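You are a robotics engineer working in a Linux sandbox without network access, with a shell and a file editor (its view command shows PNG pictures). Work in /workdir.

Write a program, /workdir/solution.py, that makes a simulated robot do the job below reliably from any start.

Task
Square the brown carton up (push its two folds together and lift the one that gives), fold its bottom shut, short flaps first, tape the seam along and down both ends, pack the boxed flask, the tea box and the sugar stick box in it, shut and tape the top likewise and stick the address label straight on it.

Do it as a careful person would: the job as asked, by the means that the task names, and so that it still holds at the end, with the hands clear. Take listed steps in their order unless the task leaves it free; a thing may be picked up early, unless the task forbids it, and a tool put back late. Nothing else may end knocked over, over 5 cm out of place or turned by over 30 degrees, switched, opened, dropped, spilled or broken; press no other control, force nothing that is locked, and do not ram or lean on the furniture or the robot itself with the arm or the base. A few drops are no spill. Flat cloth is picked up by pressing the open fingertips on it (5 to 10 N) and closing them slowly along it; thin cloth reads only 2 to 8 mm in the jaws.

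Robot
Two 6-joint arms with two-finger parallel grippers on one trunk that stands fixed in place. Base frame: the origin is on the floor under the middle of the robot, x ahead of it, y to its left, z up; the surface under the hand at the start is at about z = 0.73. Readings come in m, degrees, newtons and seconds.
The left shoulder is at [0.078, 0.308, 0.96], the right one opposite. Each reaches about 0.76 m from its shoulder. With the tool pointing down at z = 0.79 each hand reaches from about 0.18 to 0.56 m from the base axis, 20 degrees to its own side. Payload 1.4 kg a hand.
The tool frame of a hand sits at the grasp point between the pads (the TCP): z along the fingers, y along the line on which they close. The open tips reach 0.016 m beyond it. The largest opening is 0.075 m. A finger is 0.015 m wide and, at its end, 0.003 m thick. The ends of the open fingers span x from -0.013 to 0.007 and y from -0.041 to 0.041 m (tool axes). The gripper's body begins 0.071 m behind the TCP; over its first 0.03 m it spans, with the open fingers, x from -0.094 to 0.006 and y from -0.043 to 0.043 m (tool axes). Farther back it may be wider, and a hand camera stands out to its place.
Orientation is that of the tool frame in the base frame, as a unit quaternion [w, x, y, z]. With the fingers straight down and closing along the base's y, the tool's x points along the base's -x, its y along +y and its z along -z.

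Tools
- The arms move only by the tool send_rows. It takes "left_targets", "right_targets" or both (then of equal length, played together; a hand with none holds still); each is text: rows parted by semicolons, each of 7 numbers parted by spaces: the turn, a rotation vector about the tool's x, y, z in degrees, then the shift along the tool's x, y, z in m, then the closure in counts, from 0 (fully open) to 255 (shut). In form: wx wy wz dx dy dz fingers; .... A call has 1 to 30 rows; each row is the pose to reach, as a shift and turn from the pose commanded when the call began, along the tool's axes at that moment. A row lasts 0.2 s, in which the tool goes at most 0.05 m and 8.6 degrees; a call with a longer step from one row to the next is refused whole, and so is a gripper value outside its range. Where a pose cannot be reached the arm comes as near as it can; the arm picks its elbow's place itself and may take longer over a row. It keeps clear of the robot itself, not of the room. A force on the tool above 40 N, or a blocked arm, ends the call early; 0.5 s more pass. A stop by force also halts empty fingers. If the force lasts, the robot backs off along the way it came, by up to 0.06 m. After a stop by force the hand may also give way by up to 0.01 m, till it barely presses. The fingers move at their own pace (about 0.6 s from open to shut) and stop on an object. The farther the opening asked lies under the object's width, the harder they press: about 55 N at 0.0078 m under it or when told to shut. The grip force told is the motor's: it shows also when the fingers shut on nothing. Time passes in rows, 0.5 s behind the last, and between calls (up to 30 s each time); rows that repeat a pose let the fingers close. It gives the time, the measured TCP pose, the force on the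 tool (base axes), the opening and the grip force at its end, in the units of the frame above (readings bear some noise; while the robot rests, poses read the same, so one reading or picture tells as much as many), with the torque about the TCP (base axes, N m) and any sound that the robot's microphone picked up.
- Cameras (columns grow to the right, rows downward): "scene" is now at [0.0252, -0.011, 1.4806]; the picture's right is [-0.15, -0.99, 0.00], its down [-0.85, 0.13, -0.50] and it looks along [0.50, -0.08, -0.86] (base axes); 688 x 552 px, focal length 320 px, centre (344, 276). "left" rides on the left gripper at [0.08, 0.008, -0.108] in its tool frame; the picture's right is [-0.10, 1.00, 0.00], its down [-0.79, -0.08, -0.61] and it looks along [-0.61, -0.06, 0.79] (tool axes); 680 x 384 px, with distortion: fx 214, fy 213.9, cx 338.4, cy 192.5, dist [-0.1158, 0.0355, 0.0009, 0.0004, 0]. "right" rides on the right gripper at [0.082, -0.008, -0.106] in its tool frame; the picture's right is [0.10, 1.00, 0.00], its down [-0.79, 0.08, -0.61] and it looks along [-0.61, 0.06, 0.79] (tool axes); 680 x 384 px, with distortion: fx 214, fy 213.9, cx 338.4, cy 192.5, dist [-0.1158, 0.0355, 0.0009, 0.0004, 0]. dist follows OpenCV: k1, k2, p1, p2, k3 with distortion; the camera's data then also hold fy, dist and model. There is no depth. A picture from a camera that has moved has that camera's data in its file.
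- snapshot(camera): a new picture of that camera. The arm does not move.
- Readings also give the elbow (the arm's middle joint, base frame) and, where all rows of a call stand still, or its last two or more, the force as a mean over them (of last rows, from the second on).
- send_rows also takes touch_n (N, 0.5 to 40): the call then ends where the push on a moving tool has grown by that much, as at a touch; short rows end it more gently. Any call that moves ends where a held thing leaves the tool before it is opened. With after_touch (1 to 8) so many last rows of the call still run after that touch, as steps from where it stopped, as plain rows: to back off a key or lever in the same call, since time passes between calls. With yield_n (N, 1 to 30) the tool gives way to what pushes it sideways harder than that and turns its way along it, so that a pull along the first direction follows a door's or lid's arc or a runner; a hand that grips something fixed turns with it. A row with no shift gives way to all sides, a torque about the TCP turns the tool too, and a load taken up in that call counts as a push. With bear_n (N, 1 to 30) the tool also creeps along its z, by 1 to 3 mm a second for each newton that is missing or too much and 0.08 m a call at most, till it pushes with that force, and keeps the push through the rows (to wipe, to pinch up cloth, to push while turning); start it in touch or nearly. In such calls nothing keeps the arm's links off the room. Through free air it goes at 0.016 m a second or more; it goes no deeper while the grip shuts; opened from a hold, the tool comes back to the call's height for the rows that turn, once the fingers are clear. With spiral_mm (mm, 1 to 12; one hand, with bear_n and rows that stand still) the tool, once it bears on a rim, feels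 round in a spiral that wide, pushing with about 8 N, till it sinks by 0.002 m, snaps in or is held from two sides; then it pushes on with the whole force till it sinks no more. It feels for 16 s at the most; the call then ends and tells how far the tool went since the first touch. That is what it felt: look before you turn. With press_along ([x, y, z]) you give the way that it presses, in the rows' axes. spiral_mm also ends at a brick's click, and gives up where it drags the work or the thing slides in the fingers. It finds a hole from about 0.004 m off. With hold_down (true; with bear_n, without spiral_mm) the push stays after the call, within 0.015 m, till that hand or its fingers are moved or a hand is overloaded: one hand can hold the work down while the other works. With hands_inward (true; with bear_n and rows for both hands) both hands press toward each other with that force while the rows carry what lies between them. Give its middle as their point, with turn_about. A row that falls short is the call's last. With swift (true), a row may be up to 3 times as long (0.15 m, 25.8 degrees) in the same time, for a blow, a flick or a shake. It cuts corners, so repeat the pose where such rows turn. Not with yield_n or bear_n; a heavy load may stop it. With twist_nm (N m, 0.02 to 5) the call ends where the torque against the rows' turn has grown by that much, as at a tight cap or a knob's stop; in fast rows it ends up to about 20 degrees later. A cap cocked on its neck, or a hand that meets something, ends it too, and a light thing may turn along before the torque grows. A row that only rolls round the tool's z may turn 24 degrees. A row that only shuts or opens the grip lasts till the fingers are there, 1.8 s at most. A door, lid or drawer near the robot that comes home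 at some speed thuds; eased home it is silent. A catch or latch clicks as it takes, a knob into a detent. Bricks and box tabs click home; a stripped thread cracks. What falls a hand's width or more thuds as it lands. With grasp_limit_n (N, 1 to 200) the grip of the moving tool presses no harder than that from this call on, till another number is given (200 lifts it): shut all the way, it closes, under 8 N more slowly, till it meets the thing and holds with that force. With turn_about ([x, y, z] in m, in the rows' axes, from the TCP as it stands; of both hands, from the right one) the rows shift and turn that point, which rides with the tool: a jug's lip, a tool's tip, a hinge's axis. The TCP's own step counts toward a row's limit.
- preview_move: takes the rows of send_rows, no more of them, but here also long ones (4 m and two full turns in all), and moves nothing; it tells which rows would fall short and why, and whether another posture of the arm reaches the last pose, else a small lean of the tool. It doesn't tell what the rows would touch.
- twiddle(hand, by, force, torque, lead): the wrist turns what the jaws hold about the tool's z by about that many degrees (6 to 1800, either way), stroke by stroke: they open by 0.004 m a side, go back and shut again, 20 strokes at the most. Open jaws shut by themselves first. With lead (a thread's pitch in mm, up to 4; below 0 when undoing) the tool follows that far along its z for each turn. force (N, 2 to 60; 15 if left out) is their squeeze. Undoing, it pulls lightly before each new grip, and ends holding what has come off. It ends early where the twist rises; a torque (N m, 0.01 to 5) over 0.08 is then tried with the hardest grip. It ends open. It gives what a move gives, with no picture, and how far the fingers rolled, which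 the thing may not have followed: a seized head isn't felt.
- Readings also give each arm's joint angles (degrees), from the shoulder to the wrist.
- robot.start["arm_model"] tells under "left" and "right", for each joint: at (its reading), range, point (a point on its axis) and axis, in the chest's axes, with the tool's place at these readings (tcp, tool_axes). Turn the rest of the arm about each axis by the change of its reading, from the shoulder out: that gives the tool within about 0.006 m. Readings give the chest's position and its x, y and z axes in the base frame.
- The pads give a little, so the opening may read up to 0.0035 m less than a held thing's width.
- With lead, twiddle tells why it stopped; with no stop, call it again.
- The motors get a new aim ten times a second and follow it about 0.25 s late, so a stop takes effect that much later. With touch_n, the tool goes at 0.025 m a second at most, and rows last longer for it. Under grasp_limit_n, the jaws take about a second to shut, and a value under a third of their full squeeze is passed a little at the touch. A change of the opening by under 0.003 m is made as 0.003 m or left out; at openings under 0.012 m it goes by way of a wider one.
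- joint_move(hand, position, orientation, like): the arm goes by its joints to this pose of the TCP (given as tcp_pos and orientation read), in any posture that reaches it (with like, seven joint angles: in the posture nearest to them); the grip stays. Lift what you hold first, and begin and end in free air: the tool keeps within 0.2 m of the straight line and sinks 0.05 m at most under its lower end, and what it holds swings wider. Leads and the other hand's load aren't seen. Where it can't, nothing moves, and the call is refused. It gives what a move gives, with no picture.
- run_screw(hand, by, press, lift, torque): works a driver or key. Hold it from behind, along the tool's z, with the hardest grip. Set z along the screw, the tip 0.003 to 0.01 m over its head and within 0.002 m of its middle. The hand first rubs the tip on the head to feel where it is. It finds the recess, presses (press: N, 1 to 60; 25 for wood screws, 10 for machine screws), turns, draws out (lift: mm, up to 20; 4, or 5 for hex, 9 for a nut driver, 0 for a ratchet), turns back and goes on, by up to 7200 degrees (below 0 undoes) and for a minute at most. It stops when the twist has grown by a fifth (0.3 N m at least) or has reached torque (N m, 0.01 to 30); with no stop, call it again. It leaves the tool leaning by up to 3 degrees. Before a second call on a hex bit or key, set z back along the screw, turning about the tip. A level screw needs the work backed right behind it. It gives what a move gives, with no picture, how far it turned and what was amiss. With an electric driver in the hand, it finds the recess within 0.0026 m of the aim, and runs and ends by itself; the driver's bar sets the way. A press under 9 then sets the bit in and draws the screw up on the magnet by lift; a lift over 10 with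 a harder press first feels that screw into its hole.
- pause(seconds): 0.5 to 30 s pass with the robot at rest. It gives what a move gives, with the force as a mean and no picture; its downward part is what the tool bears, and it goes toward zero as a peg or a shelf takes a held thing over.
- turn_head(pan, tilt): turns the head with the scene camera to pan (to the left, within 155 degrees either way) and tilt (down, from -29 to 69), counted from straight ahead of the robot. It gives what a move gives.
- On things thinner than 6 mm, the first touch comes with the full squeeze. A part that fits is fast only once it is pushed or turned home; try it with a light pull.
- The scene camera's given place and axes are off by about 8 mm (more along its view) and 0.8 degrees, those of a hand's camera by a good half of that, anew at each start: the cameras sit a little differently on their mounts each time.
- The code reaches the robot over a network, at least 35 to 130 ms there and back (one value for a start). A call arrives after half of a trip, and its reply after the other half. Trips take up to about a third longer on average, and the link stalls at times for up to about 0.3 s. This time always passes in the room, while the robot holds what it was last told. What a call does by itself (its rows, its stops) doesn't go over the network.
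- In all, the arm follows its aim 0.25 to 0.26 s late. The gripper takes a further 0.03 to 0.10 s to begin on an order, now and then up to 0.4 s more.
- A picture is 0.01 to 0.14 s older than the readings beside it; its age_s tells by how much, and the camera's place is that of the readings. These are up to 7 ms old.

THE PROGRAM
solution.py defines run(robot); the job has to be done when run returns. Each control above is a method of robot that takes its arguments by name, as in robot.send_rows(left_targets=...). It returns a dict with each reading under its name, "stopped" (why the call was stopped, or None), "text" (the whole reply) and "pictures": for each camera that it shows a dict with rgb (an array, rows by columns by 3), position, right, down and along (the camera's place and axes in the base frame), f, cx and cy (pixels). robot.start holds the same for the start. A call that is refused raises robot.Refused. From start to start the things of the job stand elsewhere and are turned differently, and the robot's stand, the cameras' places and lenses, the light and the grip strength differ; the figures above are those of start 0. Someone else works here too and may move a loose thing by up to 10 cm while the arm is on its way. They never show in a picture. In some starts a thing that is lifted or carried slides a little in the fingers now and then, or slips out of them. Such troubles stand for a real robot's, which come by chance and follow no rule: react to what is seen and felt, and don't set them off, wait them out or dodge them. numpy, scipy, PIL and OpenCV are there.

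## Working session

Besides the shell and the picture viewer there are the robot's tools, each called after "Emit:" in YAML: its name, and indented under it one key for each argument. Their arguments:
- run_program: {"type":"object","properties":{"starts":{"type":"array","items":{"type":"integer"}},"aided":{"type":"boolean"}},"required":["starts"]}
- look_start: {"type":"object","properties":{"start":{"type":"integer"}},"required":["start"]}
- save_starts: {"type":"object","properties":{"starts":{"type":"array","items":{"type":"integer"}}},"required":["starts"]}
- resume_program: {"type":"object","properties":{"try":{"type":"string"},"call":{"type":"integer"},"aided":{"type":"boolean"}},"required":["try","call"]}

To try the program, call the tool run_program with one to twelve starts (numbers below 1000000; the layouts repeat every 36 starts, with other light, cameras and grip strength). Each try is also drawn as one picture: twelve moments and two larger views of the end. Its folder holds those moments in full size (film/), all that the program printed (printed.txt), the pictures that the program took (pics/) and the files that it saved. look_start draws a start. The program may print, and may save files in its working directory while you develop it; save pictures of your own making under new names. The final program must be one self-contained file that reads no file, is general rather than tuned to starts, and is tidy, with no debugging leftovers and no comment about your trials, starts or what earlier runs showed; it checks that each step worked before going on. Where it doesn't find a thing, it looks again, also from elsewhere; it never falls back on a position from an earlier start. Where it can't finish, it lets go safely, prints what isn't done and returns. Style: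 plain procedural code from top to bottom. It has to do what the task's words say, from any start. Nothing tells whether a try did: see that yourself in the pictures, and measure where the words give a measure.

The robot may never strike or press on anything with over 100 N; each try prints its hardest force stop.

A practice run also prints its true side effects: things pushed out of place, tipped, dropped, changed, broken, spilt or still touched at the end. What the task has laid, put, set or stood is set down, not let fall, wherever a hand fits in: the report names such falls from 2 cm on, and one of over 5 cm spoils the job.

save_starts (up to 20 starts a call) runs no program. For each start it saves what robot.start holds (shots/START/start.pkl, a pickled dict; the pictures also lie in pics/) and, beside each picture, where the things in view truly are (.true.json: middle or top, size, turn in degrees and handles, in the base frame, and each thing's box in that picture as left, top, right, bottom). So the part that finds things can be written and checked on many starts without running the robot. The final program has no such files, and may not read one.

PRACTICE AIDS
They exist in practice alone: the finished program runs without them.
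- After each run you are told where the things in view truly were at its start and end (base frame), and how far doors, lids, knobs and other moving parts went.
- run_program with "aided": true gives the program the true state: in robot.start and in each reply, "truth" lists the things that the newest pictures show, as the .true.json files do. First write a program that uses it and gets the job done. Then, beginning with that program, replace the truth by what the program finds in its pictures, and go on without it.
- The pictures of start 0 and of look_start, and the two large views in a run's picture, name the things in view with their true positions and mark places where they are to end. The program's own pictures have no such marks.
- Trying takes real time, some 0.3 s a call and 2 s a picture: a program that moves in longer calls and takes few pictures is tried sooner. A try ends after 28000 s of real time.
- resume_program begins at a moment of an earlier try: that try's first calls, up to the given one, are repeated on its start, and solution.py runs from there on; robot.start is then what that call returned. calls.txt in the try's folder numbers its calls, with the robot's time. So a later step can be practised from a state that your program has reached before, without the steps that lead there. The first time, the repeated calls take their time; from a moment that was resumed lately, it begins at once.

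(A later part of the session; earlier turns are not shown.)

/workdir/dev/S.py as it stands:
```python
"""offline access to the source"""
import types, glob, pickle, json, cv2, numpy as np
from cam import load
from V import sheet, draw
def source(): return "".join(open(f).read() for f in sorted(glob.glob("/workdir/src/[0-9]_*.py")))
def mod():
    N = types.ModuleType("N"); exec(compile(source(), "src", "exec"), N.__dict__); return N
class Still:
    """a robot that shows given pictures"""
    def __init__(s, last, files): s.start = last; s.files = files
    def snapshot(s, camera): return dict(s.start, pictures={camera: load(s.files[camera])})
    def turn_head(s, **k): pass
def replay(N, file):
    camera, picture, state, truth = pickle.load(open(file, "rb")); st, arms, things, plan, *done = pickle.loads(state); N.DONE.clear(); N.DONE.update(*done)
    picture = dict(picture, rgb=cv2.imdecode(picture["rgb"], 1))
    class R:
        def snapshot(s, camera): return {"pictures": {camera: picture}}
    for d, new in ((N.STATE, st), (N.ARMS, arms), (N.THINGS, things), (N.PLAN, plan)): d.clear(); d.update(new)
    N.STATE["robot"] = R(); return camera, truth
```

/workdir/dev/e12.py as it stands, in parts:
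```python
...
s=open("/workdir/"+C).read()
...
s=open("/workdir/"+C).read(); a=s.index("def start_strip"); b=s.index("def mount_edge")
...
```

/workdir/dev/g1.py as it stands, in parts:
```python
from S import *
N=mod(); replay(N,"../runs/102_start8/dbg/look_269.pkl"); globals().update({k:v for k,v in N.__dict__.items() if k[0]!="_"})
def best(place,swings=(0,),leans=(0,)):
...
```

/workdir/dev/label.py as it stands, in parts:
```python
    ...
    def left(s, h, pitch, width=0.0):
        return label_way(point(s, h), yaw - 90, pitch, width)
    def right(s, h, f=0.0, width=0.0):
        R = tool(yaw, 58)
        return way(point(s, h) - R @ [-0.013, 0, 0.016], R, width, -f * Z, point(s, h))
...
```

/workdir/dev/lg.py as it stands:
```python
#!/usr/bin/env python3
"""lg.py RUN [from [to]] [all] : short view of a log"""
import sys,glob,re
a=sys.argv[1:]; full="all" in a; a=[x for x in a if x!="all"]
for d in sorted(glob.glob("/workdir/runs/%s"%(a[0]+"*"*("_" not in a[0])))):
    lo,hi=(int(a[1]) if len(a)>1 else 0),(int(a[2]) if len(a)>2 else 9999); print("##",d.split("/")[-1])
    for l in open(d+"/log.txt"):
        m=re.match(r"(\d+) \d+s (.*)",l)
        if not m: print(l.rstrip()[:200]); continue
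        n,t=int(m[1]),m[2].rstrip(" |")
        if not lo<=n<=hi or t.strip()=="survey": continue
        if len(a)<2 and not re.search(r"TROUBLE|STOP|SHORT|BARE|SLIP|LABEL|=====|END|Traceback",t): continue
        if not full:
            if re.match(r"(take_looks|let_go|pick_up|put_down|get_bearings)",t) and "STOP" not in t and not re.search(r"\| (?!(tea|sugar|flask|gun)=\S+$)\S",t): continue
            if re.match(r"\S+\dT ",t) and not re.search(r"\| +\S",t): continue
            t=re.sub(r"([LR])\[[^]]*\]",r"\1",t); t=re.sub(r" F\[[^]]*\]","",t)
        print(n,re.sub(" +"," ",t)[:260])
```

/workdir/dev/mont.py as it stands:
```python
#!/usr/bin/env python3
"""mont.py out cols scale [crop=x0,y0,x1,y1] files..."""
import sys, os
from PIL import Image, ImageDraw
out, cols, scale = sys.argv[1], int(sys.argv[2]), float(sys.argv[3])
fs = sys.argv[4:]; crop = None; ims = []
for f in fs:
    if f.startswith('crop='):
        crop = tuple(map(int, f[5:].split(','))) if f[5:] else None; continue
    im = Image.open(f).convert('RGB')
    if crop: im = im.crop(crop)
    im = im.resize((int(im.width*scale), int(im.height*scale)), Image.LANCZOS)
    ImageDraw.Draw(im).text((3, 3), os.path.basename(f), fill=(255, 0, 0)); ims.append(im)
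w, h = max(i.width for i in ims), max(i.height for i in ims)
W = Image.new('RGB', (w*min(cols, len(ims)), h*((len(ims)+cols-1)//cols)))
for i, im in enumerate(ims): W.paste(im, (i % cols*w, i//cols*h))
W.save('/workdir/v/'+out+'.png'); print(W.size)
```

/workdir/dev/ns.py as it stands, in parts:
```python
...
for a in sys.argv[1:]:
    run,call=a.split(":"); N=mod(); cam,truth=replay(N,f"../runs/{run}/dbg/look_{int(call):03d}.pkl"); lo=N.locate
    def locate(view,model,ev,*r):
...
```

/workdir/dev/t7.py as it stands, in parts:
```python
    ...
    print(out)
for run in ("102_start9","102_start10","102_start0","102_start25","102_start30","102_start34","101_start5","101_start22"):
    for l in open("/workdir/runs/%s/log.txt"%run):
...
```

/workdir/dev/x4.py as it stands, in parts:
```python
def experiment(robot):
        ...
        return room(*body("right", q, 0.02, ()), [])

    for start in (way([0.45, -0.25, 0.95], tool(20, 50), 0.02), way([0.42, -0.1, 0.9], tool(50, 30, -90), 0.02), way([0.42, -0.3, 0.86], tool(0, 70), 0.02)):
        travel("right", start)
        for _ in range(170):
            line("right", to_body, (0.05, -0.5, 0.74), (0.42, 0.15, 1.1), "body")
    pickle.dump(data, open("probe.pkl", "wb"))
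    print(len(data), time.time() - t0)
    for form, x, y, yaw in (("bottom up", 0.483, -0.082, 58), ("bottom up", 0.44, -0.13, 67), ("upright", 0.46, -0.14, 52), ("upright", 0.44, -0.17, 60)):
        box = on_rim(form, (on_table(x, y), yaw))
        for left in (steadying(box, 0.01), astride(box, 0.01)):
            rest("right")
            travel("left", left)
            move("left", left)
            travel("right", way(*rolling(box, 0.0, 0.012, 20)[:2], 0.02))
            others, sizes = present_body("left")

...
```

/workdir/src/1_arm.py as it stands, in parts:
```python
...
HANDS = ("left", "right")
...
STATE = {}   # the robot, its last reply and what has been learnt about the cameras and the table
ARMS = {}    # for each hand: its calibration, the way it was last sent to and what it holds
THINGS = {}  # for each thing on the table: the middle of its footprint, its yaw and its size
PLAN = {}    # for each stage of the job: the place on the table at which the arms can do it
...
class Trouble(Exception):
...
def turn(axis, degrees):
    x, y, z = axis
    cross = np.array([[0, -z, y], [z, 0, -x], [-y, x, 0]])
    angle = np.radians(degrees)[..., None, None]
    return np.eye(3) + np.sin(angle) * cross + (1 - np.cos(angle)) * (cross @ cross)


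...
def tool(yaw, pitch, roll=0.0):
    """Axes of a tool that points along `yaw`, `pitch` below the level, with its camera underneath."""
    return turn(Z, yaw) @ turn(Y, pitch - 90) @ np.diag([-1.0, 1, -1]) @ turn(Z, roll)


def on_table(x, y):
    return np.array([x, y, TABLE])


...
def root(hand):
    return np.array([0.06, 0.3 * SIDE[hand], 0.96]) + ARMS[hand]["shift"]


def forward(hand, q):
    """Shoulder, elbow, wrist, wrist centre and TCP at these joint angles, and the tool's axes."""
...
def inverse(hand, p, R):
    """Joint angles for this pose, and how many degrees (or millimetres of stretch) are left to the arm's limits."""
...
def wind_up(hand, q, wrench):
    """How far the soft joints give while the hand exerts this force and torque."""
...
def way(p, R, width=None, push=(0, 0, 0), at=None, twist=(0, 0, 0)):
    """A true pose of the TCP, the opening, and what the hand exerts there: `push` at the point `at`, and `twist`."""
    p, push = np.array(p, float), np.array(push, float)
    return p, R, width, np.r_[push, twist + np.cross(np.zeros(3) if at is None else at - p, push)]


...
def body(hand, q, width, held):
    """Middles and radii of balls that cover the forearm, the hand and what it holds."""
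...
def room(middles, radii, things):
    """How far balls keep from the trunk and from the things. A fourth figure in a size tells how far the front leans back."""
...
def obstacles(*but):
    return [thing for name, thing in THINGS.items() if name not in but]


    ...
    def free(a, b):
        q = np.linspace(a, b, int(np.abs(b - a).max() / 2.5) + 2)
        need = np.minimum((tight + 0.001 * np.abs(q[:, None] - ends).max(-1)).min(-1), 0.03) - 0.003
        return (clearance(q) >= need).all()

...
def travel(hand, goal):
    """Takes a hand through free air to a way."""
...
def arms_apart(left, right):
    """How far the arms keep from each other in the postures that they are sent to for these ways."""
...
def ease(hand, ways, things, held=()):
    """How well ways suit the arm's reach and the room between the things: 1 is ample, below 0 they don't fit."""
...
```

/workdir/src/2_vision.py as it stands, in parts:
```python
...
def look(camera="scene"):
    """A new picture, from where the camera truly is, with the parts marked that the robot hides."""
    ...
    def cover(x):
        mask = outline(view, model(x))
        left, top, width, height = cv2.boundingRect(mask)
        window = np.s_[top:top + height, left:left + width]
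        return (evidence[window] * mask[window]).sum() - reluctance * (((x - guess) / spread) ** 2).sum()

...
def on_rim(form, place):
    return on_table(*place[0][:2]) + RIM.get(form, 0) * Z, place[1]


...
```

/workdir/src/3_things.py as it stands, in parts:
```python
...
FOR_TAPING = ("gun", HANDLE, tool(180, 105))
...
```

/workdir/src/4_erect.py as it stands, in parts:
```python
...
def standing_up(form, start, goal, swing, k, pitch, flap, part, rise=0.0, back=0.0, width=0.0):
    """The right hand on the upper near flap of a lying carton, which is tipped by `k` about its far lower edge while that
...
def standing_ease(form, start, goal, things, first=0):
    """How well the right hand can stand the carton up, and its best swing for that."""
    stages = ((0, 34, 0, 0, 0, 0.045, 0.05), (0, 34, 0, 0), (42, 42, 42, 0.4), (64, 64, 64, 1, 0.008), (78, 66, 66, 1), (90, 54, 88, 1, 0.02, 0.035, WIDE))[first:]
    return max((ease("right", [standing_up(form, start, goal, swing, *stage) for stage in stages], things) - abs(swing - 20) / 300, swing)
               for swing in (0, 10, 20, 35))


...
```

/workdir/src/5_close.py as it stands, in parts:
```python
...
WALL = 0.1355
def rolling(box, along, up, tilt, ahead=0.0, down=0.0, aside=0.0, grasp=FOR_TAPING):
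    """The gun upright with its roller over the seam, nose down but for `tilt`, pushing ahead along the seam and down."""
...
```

View /workdir/v/a.png

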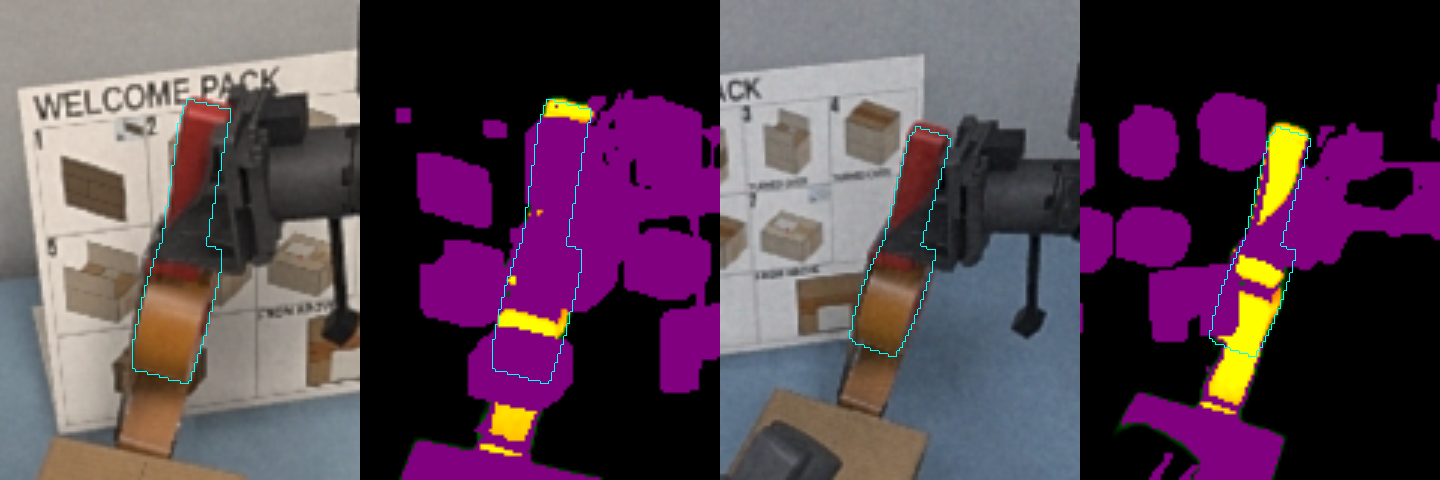

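```bash
cd /workdir/dev; export OMP_NUM_THREADS=1 OPENBLAS_NUM_THREADS=1; cat > t8.py <<'E'
from S import *
N=mod(); replay(N,"../runs/102_start9/dbg/look_673.pkl"); globals().update({k:v for k,v in N.__dict__.items() if k[0]!="_"})
for h in HANDS: ARMS[h]["offset"]=np.zeros(6); ARMS[h]["shift"]=np.zeros(3)
def st(box,up,down,sw,pitch,ac,al,roll):
    R, tip = tool(box[1] + sw, pitch, roll), box[0] + turn(Z, box[1]) @ [ac, al, 0.004 + up]
    return way(tip - R @ [-0.013, 0, 0.016], R, 0.0, -down * Z, tip)
stages=((0.1, 0.012, 42, 1, 6), (0.14, 0.01, 45, 1, 5),(WALL,-0.03,45,-6),(WALL,-0.06,25,-6),(0.16,-0.03,25))
def gunroom(left,right):
    q=inverse("left",*left[:2])[0]; m,r=body("left",q,0,())
    q=inverse("right",*right[:2])[0]; o,s=body("right",q,0,cover(FOR_TAPING)); o,s=o[-5:],s[-5:]
    return (np.linalg.norm(m[:,None]-o,axis=-1)-r[:,None]-s).min()
for form,x,y,yaw in (("bottom up",.483,-.082,58),("bottom up",.46,-.13,60),("upright",.48,-.13,56)):
    box=on_rim(form,(on_table(x,y),yaw)); print(form,x,y,yaw)
    out=[]
    for sw in (-155,-140,-125,-110,-95):
      for pitch in (40,55,70):
        for ac,al in ((0.03,-0.015),(0.06,-0.015),(0.03,-0.05),(0.06,-0.05)):
          for roll in (0,):
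            w=st(box,0,15,sw,pitch,ac,al,roll); e=ease("left",[w,st(box,0.05,0,sw,pitch,ac,al,roll)],[])
            b=min(arms_apart(w,rolling(box,*s)) for s in stages); g=min(gunroom(w,rolling(box,*s)) for s in stages)
            q=inverse("left",*w[:2])[0]; wu=wind_up("left",q,w[3]); off=np.linalg.norm(forward("left",q+wu)[0][4]-w[0])
            out.append((round(1000*b),round(1000*g),round(e,1),round(1000*off),sw,pitch,ac,al))
    print(" now",[o for o in out if o[4:]==(-125,55,0.03,-0.015)])
    for o in sorted([o for o in out if o[2]>0.3 and o[1]>5],reverse=True)[:7]: print("  ",o)
E
python3 t8.py
```

```text
bottom up 0.483 -0.082 58
 now [(19, 10, np.float64(0.2), 103, -125, 55, 0.03, -0.015)]
   (70, 40, 1.0, 110, -140, 40, 0.06, -0.015)
   (56, 40, 1.0, 131, -125, 40, 0.06, -0.05)
   (55, 21, 1.0, 125, -125, 40, 0.06, -0.015)
   (51, 18, 1.0, 114, -140, 40, 0.03, -0.015)
   (39, 15, 1.0, 142, -110, 40, 0.06, -0.05)
   (38, 19, 1.0, 134, -125, 40, 0.03, -0.05)
   (27, 15, 1.0, 108, -110, 55, 0.06, -0.015)
bottom up 0.46 -0.13 60
 now [(34, 10, np.float64(-0.4), 108, -125, 55, 0.03, -0.015)]
   (93, 40, 1.0, 119, -140, 40, 0.06, -0.015)
   (81, 47, 1.0, 138, -125, 40, 0.06, -0.05)
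   (76, 21, 1.0, 133, -125, 40, 0.06, -0.015)
   (72, 18, 1.0, 123, -140, 40, 0.03, -0.015)
   (60, 23, 1.0, 141, -125, 40, 0.03, -0.05)
   (60, 20, 1.0, 147, -110, 40, 0.06, -0.05)
   (40, 15, np.float64(0.9), 111, -110, 55, 0.06, -0.015)
upright 0.48 -0.13 56
 now [(19, 10, np.float64(0.8), 116, -125, 55, 0.03, -0.015)]
   (73, 40, 1.0, 123, -140, 40, 0.06, -0.015)
   (58, 44, 1.0, 144, -125, 40, 0.06, -0.05)
   (56, 21, 1.0, 137, -125, 40, 0.06, -0.015)
   (52, 18, 1.0, 126, -140, 40, 0.03, -0.015)
   (40, 26, np.float64(0.9), 114, -125, 55, 0.06, -0.015)
   (40, 20, 1.0, 147, -125, 40, 0.03, -0.05)
   (38, 17, 1.0, 154, -110, 40, 0.06, -0.05)
```

```bash
cd /workdir/dev; export OMP_NUM_THREADS=1 OPENBLAS_NUM_THREADS=1; python3 - <<'E'
src=open("t8.py").read().split("for form,x")[0]; exec(src)
stages+=((0.16,0.04,15),)
for sw,pitch,ac,al in ((-125,55,.03,-.015),(-135,46,.06,-.015),(-140,46,.06,-.01),(-140,42,.06,-.015),(-145,44,.055,0),(-150,42,.06,0)):
  s=""
  for form,x,y,yaw in (("bottom up",.483,-.082,58),("bottom up",.46,-.13,55),("bottom up",.50,-.09,67),("upright",.48,-.13,52),("upright",.49,-.098,63),("upright",.45,-.19,56)):
    box=on_rim(form,(on_table(x,y),yaw))
    w=st(box,0,15,sw,pitch,ac,al,0); e=ease("left",[w,st(box,0.05,0,sw,pitch,ac,al,0)],[])
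    b=min(arms_apart(w,rolling(box,*s)) for s in stages); g=min(gunroom(w,rolling(box,*s)) for s in stages)
    q=inverse("left",*w[:2])[0]; wu=wind_up("left",q,w[3]); off=np.linalg.norm(forward("left",q+wu)[0][4]-w[0])
    s+=" | %d %d %.1f %d %d"%(1000*b,1000*g,e,1000*off,np.abs(wu).max())
  print(sw,pitch,ac,al,s)
E
grep -h "run_strip:1612" ../runs/10[12]*/log.txt | head -0; python3 lg.py 102_start13 225 250 all | cut -c1-200 | head -14; grep -m2 "plan gun" ../runs/102_start13/log.txt ../runs/102_start19/log.txt | grep -o "start[0-9]*\|square=[^ ]*\|shut bottom up=[^ ]*"; python3 lg.py 102_start19 96 106 all | cut -c1-170
```

```text
-125 55 0.03 -0.015  | 18 1 0.2 103 8 | 27 1 -1.0 105 9 | 39 9 -0.2 108 9 | 7 3 0.2 114 8 | 24 9 1.0 114 9 | 31 9 -0.7 120 9
-135 46 0.06 -0.015  | 57 33 1.0 108 9 | 66 33 0.9 112 9 | 83 33 1.0 116 10 | 47 33 1.0 118 8 | 69 33 1.0 120 10 | 78 33 1.0 129 10
-140 46 0.06 -0.01  | 60 36 1.0 103 8 | 70 36 0.4 107 8 | 88 36 1.0 111 9 | 51 36 0.8 113 7 | 74 36 1.0 115 9 | 83 36 1.0 124 9
-140 42 0.06 -0.015  | 66 39 1.0 108 8 | 75 39 1.0 112 9 | 94 39 1.0 117 10 | 57 39 1.0 118 8 | 79 39 1.0 120 10 | 89 39 1.0 130 10
-145 44 0.055 0  | 64 28 1.0 99 7 | 73 28 0.8 104 8 | 90 28 1.0 109 9 | 54 28 1.0 109 7 | 77 28 1.0 112 8 | 86 28 1.0 121 9
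-150 42 0.06 0  | 71 34 0.7 96 8 | 80 34 -0.0 101 7 | 103 34 1.0 106 8 | 65 34 0.0 105 8 | 89 34 1.0 108 8 | 98 34 1.0 118 8
## 102_start13
225 SHORT stand_back:2036 right row 1 (row 1: the arm would meet the robot's body; short by 0.016 m and 7.0 degrees)
226 SHORT stand_back:2036 right row 1 (row 1: the arm would meet the robot's body; short by 0.018 m and 8.0 degrees)
227 SHORT stand_back:2036 right row 1 (row 1: the arm would meet the robot's body; short by 0.014 m and 8.0 degrees)
228 SHORT stand_back:2036 right row 1 (row 1: the arm would meet the robot's body; short by 0.015 m and 8.0 degrees)
229 SHORT stand_back:2036 right row 1 (row 1: the arm would meet the robot's body; short by 0.013 m and 8.0 degrees)
230 SHORT stand_back:2036 right row 1 (row 1: the arm would meet the robot's body; short by 0.013 m and 8.0 degrees)
231 SHORT stand_back:2036 right row 1 (row 1: the arm would meet the robot's body; short by 0.013 m and 8.0 degrees)
232 SHORT stand_back:2036 right row 1 (row 1: the arm would meet the robot's body; short by 0.012 m and 8.0 degrees)
233 SHORT stand_back:2036 right row 1 (row 1: the arm would meet the robot's body; short by 0.015 m and 8.0 degrees)
234 SHORT stand_back:2036 right row 1 (row 1: the arm would meet the robot's body; short by 0.015 m and 8.0 degrees)
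235 SHORT stand_back:2036 right row 1 (row 1: the arm would meet the robot's body; short by 0.016 m and 8.0 degrees)
236 SHORT stand_back:2036 right row 1 (row 1: the arm would meet the robot's body; short by 0.018 m and 8.0 degrees)
237 SHORT stand_back:2036 right row 1 (row 1: the arm would meet the robot's body; short by 0.019 m and 8.0 degrees)
start13
shut bottom up=[415,-150]5(0.8)
square=[334,-230]5(0.6)
start19
shut bottom up=[435,-110]12(0.8)
square=[394,-261]2(0.7)
## 102_start19
96 over_fold:1156T |R[202,-562,1021] e[2,-2,1] r0 F[1,-1,1] o75.0
97  find [flat 0.53 [420,-255] 14]
97  carton recognise_carton:831 lying 0.85 [392,-197] 3 sh-6 lying:0.85 bottom up:0.82
97 ===== 2 stand it bottom up real 190s
98  carton prepare:1986 lying 0.86 [392,-198] 3 sh-6
99  survey [tea 0.74 [431,237] -20 err [1,1] 1]
99  plan lift=[500,-170]67(0.8) 0.2s
100  carton stand_up:1203 lying 0.86 [392,-198] 2 sh-6
101 SHORT stand_up:1209 right row 21 (row 21: the arm would meet the robot's body; short by 0.011 m and 5.0 degrees)
102 SHORT stand_up:1209 right row 1 (row 1: the arm would meet the robot's body; short by 0.014 m and 4.0 degrees)
103 SHORT stand_up:1209 right row 1 (row 1: the arm would meet the robot's body; short by 0.012 m and 4.0 degrees)
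104 stand_up:1209T |R[233,-204,928] e[0,1,0] r1 F[0,-2,-1] o50.0
```

```bash
cd /workdir/dev; export OMP_NUM_THREADS=1 OPENBLAS_NUM_THREADS=1; grep -n "stand_up" ../runs/102_start13/log.txt | grep -v SHORT | head -5 | cut -c1-150; cat > su.py <<'E'
from S import *
import sys
np.set_printoptions(suppress=True,linewidth=200)
for a in sys.argv[1:]:
    run,call=a.split(":"); N=mod(); replay(N,f"../runs/{run}/dbg/look_{int(call):03d}.pkl"); globals().update({k:v for k,v in N.__dict__.items() if k[0]!="_"})
    form=STATE["form"]; start=on_rim(form,THINGS["carton"]); goal=PLAN["shut bottom up"]
    e,swing=standing_ease(form,start,goal,obstacles("carton")); print(a,start,e,swing)
    N.settle=lambda h:None; N.check=lambda *a:None
    def mv(hand,*path,**k):
        for i,w in enumerate(path):
            q=inverse("right",*w[:2])[0]; m,r=body("right",q,w[2],()); pts=forward("right",q)[0]
            if i>len(path)-14:
                d=np.linalg.norm(m[:,None,:2]-root("right")[:2],axis=-1)[:,0]-r
                low=m[:,2]-r<1.02
                print(i+1,(w[0]*1000).round(),q.round(),"wrist",(pts[2]*1000).round(),"trunk",round(1000*room(m,r,[])),"base",round(1000*d[low].min()) if low.any() else "", np.flatnonzero(low)[d[low].argmin()] if low.any() else "")
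    N.move=mv
    N.travel("right",standing_up(form,start,goal,swing,0, 34, 0, 0, 0, 0.045, 0.05))
E
python3 su.py 102_start19:100 102_start13:$(grep -m1 "carton stand_up" ../runs/102_start13/log.txt | cut -d' ' -f1); grep -m2 "SHORT stand_up" ../runs/102_start13/log.txt | cut -c1-150
```

```text
116:109 188s   carton stand_up:1203 lying 0.89 [327,-173] 4 sh-8   
122:114 198s stand_up:1209T |R[185,-157,1034] e[17,27,106] r30 F[2,7,12] o49.7 |  
123:114 198s TROUBLE stand_up:1209 the right hand doesn't get there
136:126 209s   carton stand_up:1203 lying 0.89 [327,-173] 4 sh-8   
139:128 218s stand_up:1209T |R[184,-190,973] e[15,-6,44] r8 F[3,3,8] o49.7 |  
102_start19:100 (array([ 0.39172914, -0.19760011,  0.73      ]), np.float64(2.5283374882546923)) 0.8848536095361899 0
12 [ 287. -315.  989.] [ 25. -30. 136.  48. 125. -22.] wrist [ 194. -239. 1187.] trunk 137 base 153 15
13 [ 283. -298.  987.] [ 32. -32. 139.  47. 128. -22.] wrist [ 178. -228. 1179.] trunk 127 base 146 15
14 [ 278. -281.  985.] [ 40. -35. 142.  45. 132. -23.] wrist [ 160. -219. 1169.] trunk 117 base 73 21
15 [ 271. -265.  983.] [ 48. -37. 145.  44. 135. -23.] wrist [ 142. -214. 1159.] trunk 106 base 68 21
16 [ 264. -250.  981.] [ 56. -40. 148.  42. 139. -23.] wrist [ 125. -212. 1149.] trunk 83 base 64 21
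17 [ 256. -236.  978.] [ 64. -42. 152.  41. 143. -24.] wrist [ 108. -213. 1138.] trunk 61 base 60 21
18 [ 247. -222.  976.] [ 72. -44. 155.  39. 146. -24.] wrist [  94. -216. 1127.] trunk 45 base 57 21
19 [ 238. -210.  974.] [ 80. -47. 158.  38. 150. -24.] wrist [  80. -221. 1116.] trunk 38 base 55 21
20 [ 228. -199.  971.] [ 88. -49. 161.  36. 154. -25.] wrist [  69. -228. 1104.] trunk 39 base 53 21
21 [ 216. -188.  969.] [ 97. -52. 165.  35. 158. -25.] wrist [  60. -236. 1091.] trunk 48 base 52 21
22 [ 223. -192.  956.] [ 90. -45. 163.  34. 153. -25.] wrist [  66. -220. 1093.] trunk 35 base 54 21
23 [ 228. -198.  942.] [ 84. -39. 161.  34. 148. -24.] wrist [  76. -205. 1093.] trunk 24 base 56 21
24 [ 233. -205.  928.] [ 79. -33. 160.  34. 144. -24.] wrist [  88. -191. 1091.] trunk 22 base 59 21
102_start13:109 (array([ 0.32702069, -0.17332531,  0.73      ]), np.float64(4.042833161390064)) 0.6379099060496256 10
16 [ 245. -268. 1002.] [ 50. -43. 144.  48. 133. -31.] wrist [ 104. -232. 1175.] trunk 91 base 119 15
17 [ 238. -255. 1000.] [ 58. -46. 147.  47. 137. -32.] wrist [  90. -233. 1164.] trunk 73 base 112 15
18 [ 231. -241.  998.] [ 65. -49. 150.  45. 140. -33.] wrist [  76. -236. 1153.] trunk 60 base 106 15
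19 [ 223. -229.  996.] [ 73. -52. 153.  44. 143. -34.] wrist [  65. -240. 1142.] trunk 55 base 67 21
20 [ 214. -217.  993.] [ 81. -55. 156.  43. 147. -36.] wrist [  54. -246. 1130.] trunk 56 base 66 21
21 [ 205. -206.  990.] [ 89. -58. 159.  42. 150. -37.] wrist [  46. -253. 1118.] trunk 62 base 51 6
22 [ 195. -195.  986.] [ 97. -61. 163.  41. 154. -38.] wrist [  40. -260. 1105.] trunk 67 base 45 6
23 [ 191. -196.  992.] [101. -54. 160.  47. 158. -33.] wrist [  34. -244. 1112.] trunk 61 base 50 6
24 [ 188. -196. 1003.] [104. -45. 157.  55. 161. -26.] wrist [  26. -222. 1118.] trunk 52 base 58 6
25 [ 184. -193.  990.] [103. -41. 157.  54. 159. -21.] wrist [  24. -212. 1115.] trunk 44 base 49 21
26 [ 180. -190.  969.] [102. -39. 157.  51. 155. -16.] wrist [  25. -205. 1109.] trunk 38 base 46 21
27 [ 175. -187.  948.] [101. -36. 158.  48. 150. -11.] wrist [  26. -199. 1103.] trunk 31 base 40 21
28 [ 169. -185.  928.] [ 99. -33. 158.  45. 146.  -6.] wrist [  28. -193. 1097.] trunk 13 base 34 21
110 188s SHORT stand_up:1209 right row 20 (row 20: the arm would meet the robot's body; short by 0.012 m and 4.0 degrees)
111 195s SHORT stand_up:1209 right row 1 (row 1: the arm would meet the robot's body; short by 0.028 m and 6.0 degrees)
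```

```bash
cd /workdir/dev; cat x4.py; cat sc.py
```

```text
def experiment(robot):
    THINGS.clear()
    rest(*HANDS)
    rng, data, t0 = np.random.default_rng(1), [], time.time()

    def probe(hand, qs, tag):
        p0, R0 = ARMS[hand]["aim"]
        points, axes = forward(hand, np.array(qs))
        text = "; ".join("%.3f %.3f %.3f %.5f %.5f %.5f %d" % (*rotvec(R0.T @ R), *(R0.T @ (p - p0)), round(255 * (1 - ARMS[hand]["way"][2] / WIDE))) for p, R in zip(points[4], axes))
        try:
            r = robot.robot.preview_move(**{hand + "_targets": text})
            data.append((tag, hand, np.array(qs), {h: (joints(h), opening(h)) for h in HANDS}, r["text"][:700]))
        except robot.Refused as e:
            data.append((tag, hand, None, None, str(e)[:200]))

    def line(hand, clearance, lo, hi, tag):
        q0 = joints(hand)
        for _ in range(3000):
            q1, m = inverse(hand, rng.uniform(lo, hi), tool(rng.uniform(-70, 110) * -SIDE[hand], rng.uniform(0, 90), rng.uniform(-100, 100)))
            if m < 3 or clearance(q1[None])[0] > -0.025:
                continue
            qs = np.linspace(q0, q1, 200)
            c = clearance(qs)
            a, b = np.argmax(c < 0.06), np.argmax(c < -0.025)
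            if a > 8 and b - a >= 5 and forward(hand, qs[:b])[0][4][:, 2].min() > 0.735:
                return probe(hand, np.vstack([np.linspace(q0, qs[a], 9)[1:], np.linspace(qs[a], qs[b], 23)[1:]]), tag)

    def to_body(q):
        return room(*body("right", q, 0.02, ()), [])

    for start in (way([0.45, -0.25, 0.95], tool(20, 50), 0.02), way([0.42, -0.1, 0.9], tool(50, 30, -90), 0.02), way([0.42, -0.3, 0.86], tool(0, 70), 0.02)):
        travel("right", start)
        for _ in range(170):
            line("right", to_body, (0.05, -0.5, 0.74), (0.42, 0.15, 1.1), "body")
    pickle.dump(data, open("probe.pkl", "wb"))
    print(len(data), time.time() - t0)
    for form, x, y, yaw in (("bottom up", 0.483, -0.082, 58), ("bottom up", 0.44, -0.13, 67), ("upright", 0.46, -0.14, 52), ("upright", 0.44, -0.17, 60)):
        box = on_rim(form, (on_table(x, y), yaw))
        for left in (steadying(box, 0.01), astride(box, 0.01)):
            rest("right")
            travel("left", left)
            move("left", left)
            travel("right", way(*rolling(box, 0.0, 0.012, 20)[:2], 0.02))
            others, sizes = present_body("left")

            def to_arm(q):
                middles, radii = body("right", q, 0.02, ())
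                return ((np.linalg.norm(middles[..., None, :] - others, axis=-1) - sizes).min(-1) - radii).min(-1)

            for k in range(70):
                if k < 40:
                    tilt, aside, up, skew_ = rng.uniform(30, 55), rng.uniform(-0.03, 0.05), rng.uniform(-0.06, 0.04), rng.uniform(-20, 8)
                    qs = [inverse("right", *rolling((box[0], yaw + skew_ * min(1, (j + 1) / 8)), 0.008 * j, up, 20 + (tilt - 20) * min(1, (j + 1) / 8), aside=aside)[:2])[0] for j in range(30)]
                    probe("right", qs, "gun")
                else:
                    line("right", to_arm, (0.2, -0.2, 0.8), (0.6, 0.25, 1.15), "arm")
    pickle.dump(data, open("probe.pkl", "wb"))
    print(len(data), time.time() - t0, data[0][4][:300])
from S import *
import re,collections
N=mod(); last=pickle.load(open('../shots/22/start.pkl','rb'))
class R: start=last
N.begin(R())
D=pickle.load(open("../runs/103_start22/probe.pkl","rb")); B=[]
why=collections.Counter()
for tag,hand,qs,now,text in D:
    if qs is None: why[tag,"refused"]+=1; continue
    m=re.search(r"\(row (\d+): ([^;]*); short by ([\d.]+) m",text)
    why[tag,m[2][:30] if m else text[:30]]+=1
    if m and "meet" in m[2] and int(m[1])>9:
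        k=int(m[1])-1; step=np.linalg.norm(np.diff(N.forward(hand,qs[k-1:k+1])[0][4],axis=0)); f=np.clip(1-float(m[3])/step,0,1)
        B.append((tag,"body" in m[2],qs[k-1]+(qs[k]-qs[k-1])*f,now,qs[:k]))
    elif not m or "meet" not in m[2]: B.append((tag,None,None,now,qs[:int(m[1])-1] if m else qs))
if __name__=="__main__":
    print(why)
    res=collections.defaultdict(list)
    for tag,isbody,q,now,free in B:
        if isbody:
            mid,rad=N.body("right",q,now["right"][1],()); T=N.TRUNK[:]; v=[]
            for t in T:
                N.TRUNK[:]=[t]; v.append(N.room(mid[:,None],rad[:,None],[]))
            N.TRUNK[:]=T; v=np.array(v); i,j=np.unravel_index(v.argmin(),v.shape); res["body",int(i),int(j)].append(v.min())
        elif isbody is False:
            mid,rad=N.body("right",q,now["right"][1],()); m2,r2=N.body("left",*now["left"],()); v=np.linalg.norm(mid[:,None]-m2,axis=-1)-rad[:,None]-r2
            i,j=np.unravel_index(v.argmin(),v.shape); res["arm",int(i),int(j)].append(v.min())
    for k in sorted(res):
        if len(res[k])>2: print(k,len(res[k]),(1000*np.percentile(res[k],[0,25,50,75,100])).round().astype(int).tolist())
```

```bash
cd /workdir/dev; export OMP_NUM_THREADS=1 OPENBLAS_NUM_THREADS=1; cat > sc2.py <<'E'
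from sc import *
from scipy.optimize import minimize
bl=np.array([q for t,b,q,now,free in B if b]); fr=np.vstack([free[-6::2] for t,b,q,now,free in B if t=="body" and len(free)>9])
mb,r=N.body("right",bl,0.02,()); mf,_=N.body("right",fr,0.02,())
def box(m,c,h):
    d=np.abs(m-c)-h; return np.linalg.norm(np.maximum(d,0),axis=-1)+np.minimum(d.max(-1),0)
def parts(m,x):
    m=m.copy(); m[:,7]=m[:,6]+(m[:,7]-m[:,6])*x[6]*10
    return np.array([box(m,[0,0,.73],[x[0],.43,x[1]]),box(m,[0,0,.73],[x[2],x[3],.8]),box(m,[.06,-.3,.73],[x[4],x[4],x[5]])])-r
def loss(x):
    b=parts(mb,x).min((0,2)); f=parts(mf,x).min((0,2))
    return np.log1p((b/.008)**2).sum()+.5*np.log1p((np.minimum(f,0)/.008)**2).sum()
x0=np.array([.16,.15,.07,.07,.04,.27,.1]); best=None
for k in range(6):
    o=minimize(loss,x0+np.random.default_rng(k).normal(size=7)*.012*(k>0),method="Powell",options=dict(xtol=1e-3,ftol=1e-3))
    print(round(o.fun),(o.x*1000).round())
    if best is None or o.fun<best.fun: best=o
x=best.x; P=parts(mb,x); c=P.min((0,2)); res=collections.defaultdict(list)
for i in range(len(c)):
    a,j=np.unravel_index(P[:,i].argmin(),P[:,i].shape); res[int(a),int(j)].append(c[i])
for k in sorted(res):
    if len(res[k])>1: print(k,len(res[k]),(1000*np.percentile(res[k],[0,25,50,75,100])).round().astype(int).tolist())
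f=parts(mf,x).min((0,2)); print(len(bl),len(fr),(1000*np.percentile(f,[0,1,5,20])).round())
for i in np.argsort(-c)[:10]: print(round(1000*c[i]),bl[i].round())
E
python3 sc2.py
```

```text
188 [  160.   122. -3548.    70.    49.   276.   440.]
188 [  160.   122. -3544.    54.    49.   276.    94.]
188 [  160.   122. -3553.    41.    49.   276.    96.]
188 [  161.   122. -3543.    63.    49.   276.    76.]
188 [  160.   122. -3355.    78.    49.   276.    93.]
188 [  160.   122. -6520.    75.    49.   276.    93.]
(0, 5) 2 [9, 9, 9, 9, 10]
(0, 6) 3 [-9, -8, -7, -6, -5]
(0, 8) 21 [-13, 0, 2, 5, 9]
(0, 9) 21 [-3, 2, 2, 3, 6]
(0, 10) 48 [-6, 2, 4, 6, 9]
(0, 11) 11 [-5, 0, 5, 9, 20]
(0, 12) 4 [-5, -1, 1, 2, 3]
(0, 13) 8 [-7, 3, 4, 7, 10]
(0, 14) 2 [7, 8, 8, 9, 9]
(0, 15) 30 [-12, -8, -5, -2, 11]
(0, 16) 4 [-1, 0, 0, 2, 5]
(0, 17) 35 [-5, -3, -2, 1, 14]
(0, 18) 2 [-2, -1, 0, 1, 2]
(0, 19) 2 [-5, -5, -4, -4, -3]
(0, 21) 104 [-19, -7, -1, 5, 128]
(2, 3) 4 [104, 117, 122, 129, 147]
(2, 16) 2 [7, 8, 9, 10, 11]
(2, 21) 12 [-18, -2, 1, 5, 14]
318 1527 [-23.  -9.  -3.   6.]
147 [100. -16. 129.  -6. 142. -36.]
128 [ 99.  -6. 136. -23. 144. -36.]
123 [102. -19. 139. -14. 144. -41.]
121 [100. -10. 139. -23. 143. -42.]
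104 [100.  -7. 145. -30. 149. -40.]
89 [102. -10. 149. -33. 146. -42.]
76 [100.  -4. 150. -41. 144. -40.]
58 [ 97.  14. 135. -38. 155. -36.]
50 [ 99.   6. 148. -47. 147. -39.]
20 [-92.  39. 127.  43.  79.  58.]
```

```bash
cd /workdir; python3 dev/lg.py 102_start10 309 357 | grep "pack" | cut -c1-190;  python3 dev/lg.py 102_start10 428 436 | grep "pack" | cut -c1-190; ls runs/102_start10/dbg | grep jpg | sed -n '/^3[3-5]/p;/^43/p' | tr '\n' ' '; cd dev; python3 mont.py a 3 3 crop=250,180,450,380 ../runs/102_start10/dbg/340_scene*.jpg ../runs/102_start10/dbg/356_scene*.jpg ../runs/102_start10/dbg/437_scene*.jpg
```

```text
311  carton pack:1752 upright 0.85 [385,-52] 40 sh0 err [0,4] 0
312 pack:1757T |L e[0,0,3] r1 o53.2 | flask=[399,-60,991,-49,2]
314 pack:1759 |L e[0,0,-2] r0 o53.2 | flask=[400,-60,960,-49,1]
315 pack:1762 |L e[2,-2,6] r1 o53.2 | flask=[435,-40,836,-49,22]
316 pack:1763 |L e[2,-4,8] r1 o53.2 | flask=[446,-33,786,-50,22] in=[393,-48,738,130,0]
317 pack:1764 |L e[-4,1,4] r0 o53.2 | flask=[441,-28,772,-50,22]
318 pack:1768 |L e[-1,1,-3] r0 o60.4 | flask=[445,-25,764,-51,0]
319 pack:1773 |L e[-1,0,3] r1 o39.2
320 ===== 7 pack the tea real 775s
330  carton pack:1752 upright 0.84 [393,-43] 41 sh0 err [0,5] 1
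331 pack:1757T |L e[-1,1,3] r1 o51.2 | tea=[395,-37,986,-47,1]
333 pack:1759 |L e[-2,1,0] r1 o51.2 | tea=[395,-37,957,-47,1]
334 pack:1762 |L e[2,-1,5] r1 o51.2 | tea=[392,-49,829,-48,14]
335 pack:1763 |L e[-1,-6,2] r1 o51.2 | flask=[455,-18,764,-49,0] in=[400,-43,738,131,0] tea=[402,-44,772,-49,14]
336 pack:1764 |L e[-2,-5,3] r1 o51.2 | tea=[402,-44,764,-49,14]
337 pack:1768 |L e[1,2,-7] r1 o58.4 | tea=[403,-43,758,-52,0]
338 pack:1773 |L e[1,-2,3] r1 o40.4
339 ===== 8 pack the sugar real 812s
349  carton pack:1752 upright 0.84 [402,-38] 42 sh0 err [1,4] 1
350 pack:1757T |L e[-3,-3,7] r1 o44.4 | sugar=[430,-68,992,-48,0]
352 pack:1759 |L e[-3,0,-4] r1 o44.4 | sugar=[430,-66,957,-48,1]
353 pack:1762 |L e[4,1,6] r1 o44.4 | sugar=[405,-98,833,-48,17]
354 pack:1763 |L e[11,-8,27] r4 o44.4 | sugar=[413,-107,803,-50,18]
355 pack:1764 |L e[12,-12,34] r5 o44.4 | tea=[406,-45,764,-52,6]
355 TROUBLE pack:1765 the sugar doesn't get down into the carton
357 pack:1773 |L e[1,2,-3] r0 o44.4 | C=[336,-100,782,131,90] tea=[404,-43,758,-52,0] sugar=[436,-61,983,-48,11]
428 pack:1757T |L e[-2,1,-1] r1 o44.4 | sugar=[431,-63,982,-49,1]
430 pack:1759 |L e[0,2,-5] r0 o44.4 | sugar=[433,-62,953,-48,1]
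431 pack:1762 |L e[1,-5,9] r1 o44.4 | sugar=[400,-103,832,-48,17]
432 pack:1763 |L e[2,-7,10] r1 o44.4 | sugar=[402,-107,780,-48,18]
433 pack:1764 |L e[2,-8,12] r2 o44.4 | sugar=[401,-109,773,-48,18]
434 pack:1768 |L e[-1,-3,-2] r1 o51.2 | sugar=[397,-114,755,-48,0]
435 pack:1773 |L e[-1,-1,10] r1 o39.2
330_scene_pack.jpg 332_scene_confirm_carton.jpg 340_scene_prepare.jpg 341_scene_prepare.jpg 343_left_pick_up.jpg 348_scene_pick_up.jpg 349_scene_pack.jpg 351_scene_confirm_carton.jpg 356_scene_trouble.jpg 359_scene_put_down.jpg 437_scene_prepare.jpg 438_scene_prepare.jpg 439_scene_ready_gun.jpg (1800, 600)
```

View /workdir/v/a.png

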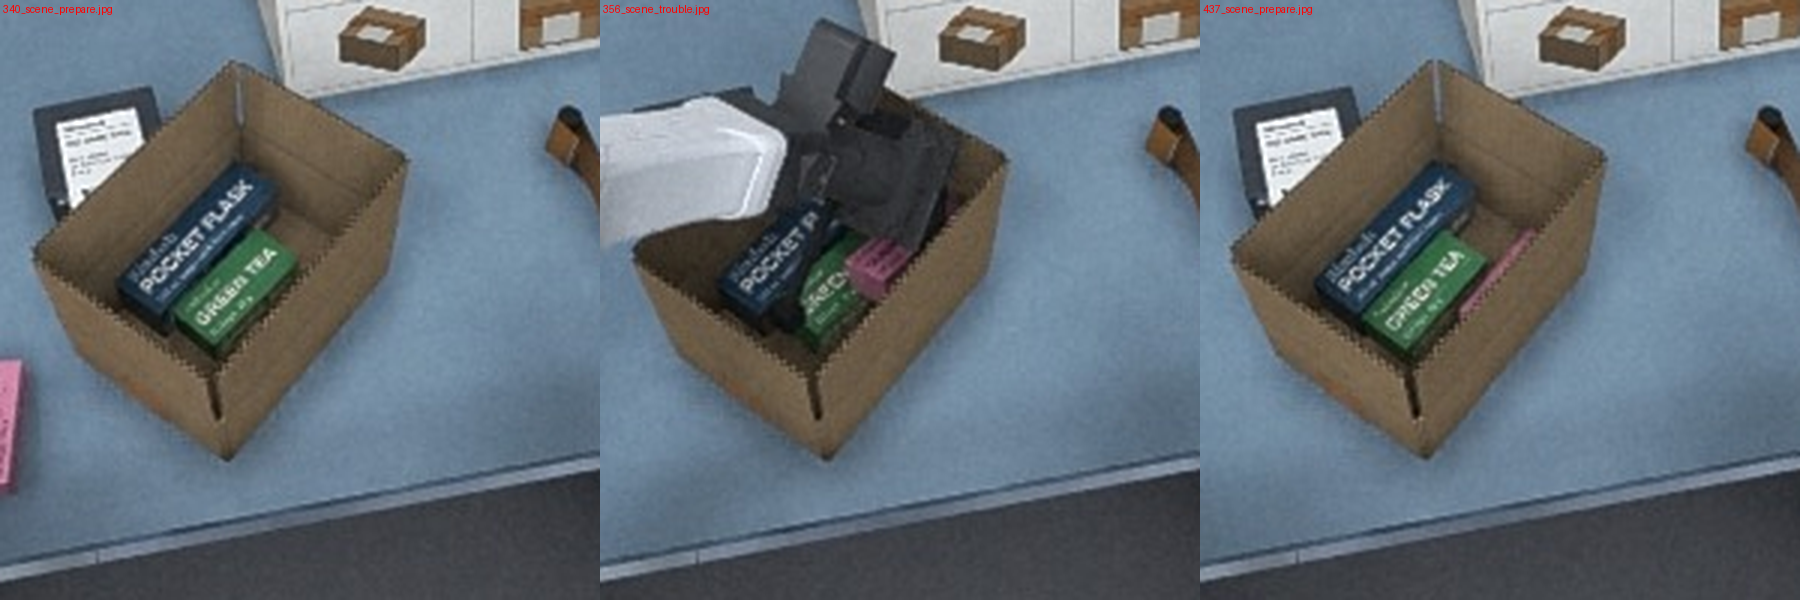

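```bash
cd /workdir/dev; export OMP_NUM_THREADS=1 OPENBLAS_NUM_THREADS=1
python3 - <<'E'
from S import *
for run,call in (("102_start34",464),("102_start19",191),("102_start8",269),("102_start0",458),("102_start9",741)):
    N=mod(); replay(N,f"../runs/{run}/dbg/look_{call}.pkl"); v=N.look(); c=v["colour"][100:400,400:]
    c=c[(c[...,0]>0.45)&(c[...,2]>-1.6)]
    red=c[(c[:,0]>0.9)&(c[:,1]>-0.45)]; org=c[(c[:,1]<-0.75)]
    print(run,len(red),np.percentile(red,[10,50,90],axis=0).round(2).tolist(),len(org),np.percentile(org,[10,50,90],axis=0).round(2).tolist())
E
cat ed.py
```

```text
102_start34 420 [[0.98, -0.23, -1.38], [1.2, -0.16, -1.01], [1.3, -0.09, -0.71]] 413 [[0.57, -0.92, -0.59], [0.59, -0.87, -0.39], [0.61, -0.78, -0.32]]
102_start19 502 [[1.07, -0.32, -1.24], [1.24, -0.23, -0.97], [1.31, -0.11, -0.88]] 564 [[0.56, -0.89, -0.82], [0.59, -0.82, -0.57], [0.7, -0.77, -0.3]]
102_start8 562 [[1.03, -0.25, -1.43], [1.23, -0.16, -1.04], [1.31, -0.1, -0.83]] 290 [[0.56, -0.86, -0.66], [0.58, -0.8, -0.54], [0.65, -0.76, -0.34]]
102_start0 983 [[1.03, -0.26, -1.31], [1.2, -0.19, -0.91], [1.27, -0.11, -0.79]] 490 [[0.56, -0.9, -0.57], [0.59, -0.82, -0.3], [0.69, -0.77, -0.25]]
102_start9 549 [[1.07, -0.27, -1.37], [1.23, -0.17, -1.01], [1.32, -0.08, -0.87]] 296 [[0.57, -0.86, -0.63], [0.6, -0.8, -0.45], [0.69, -0.77, -0.31]]
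def sub(f,a,b,n=1):
    f="/workdir/"+f; s=open(f).read(); assert s.count(a)>=1,(f,a); assert n==0 or s.count(a)==1,("ambiguous",f,a); open(f,'w').write(s.replace(a,b))
```

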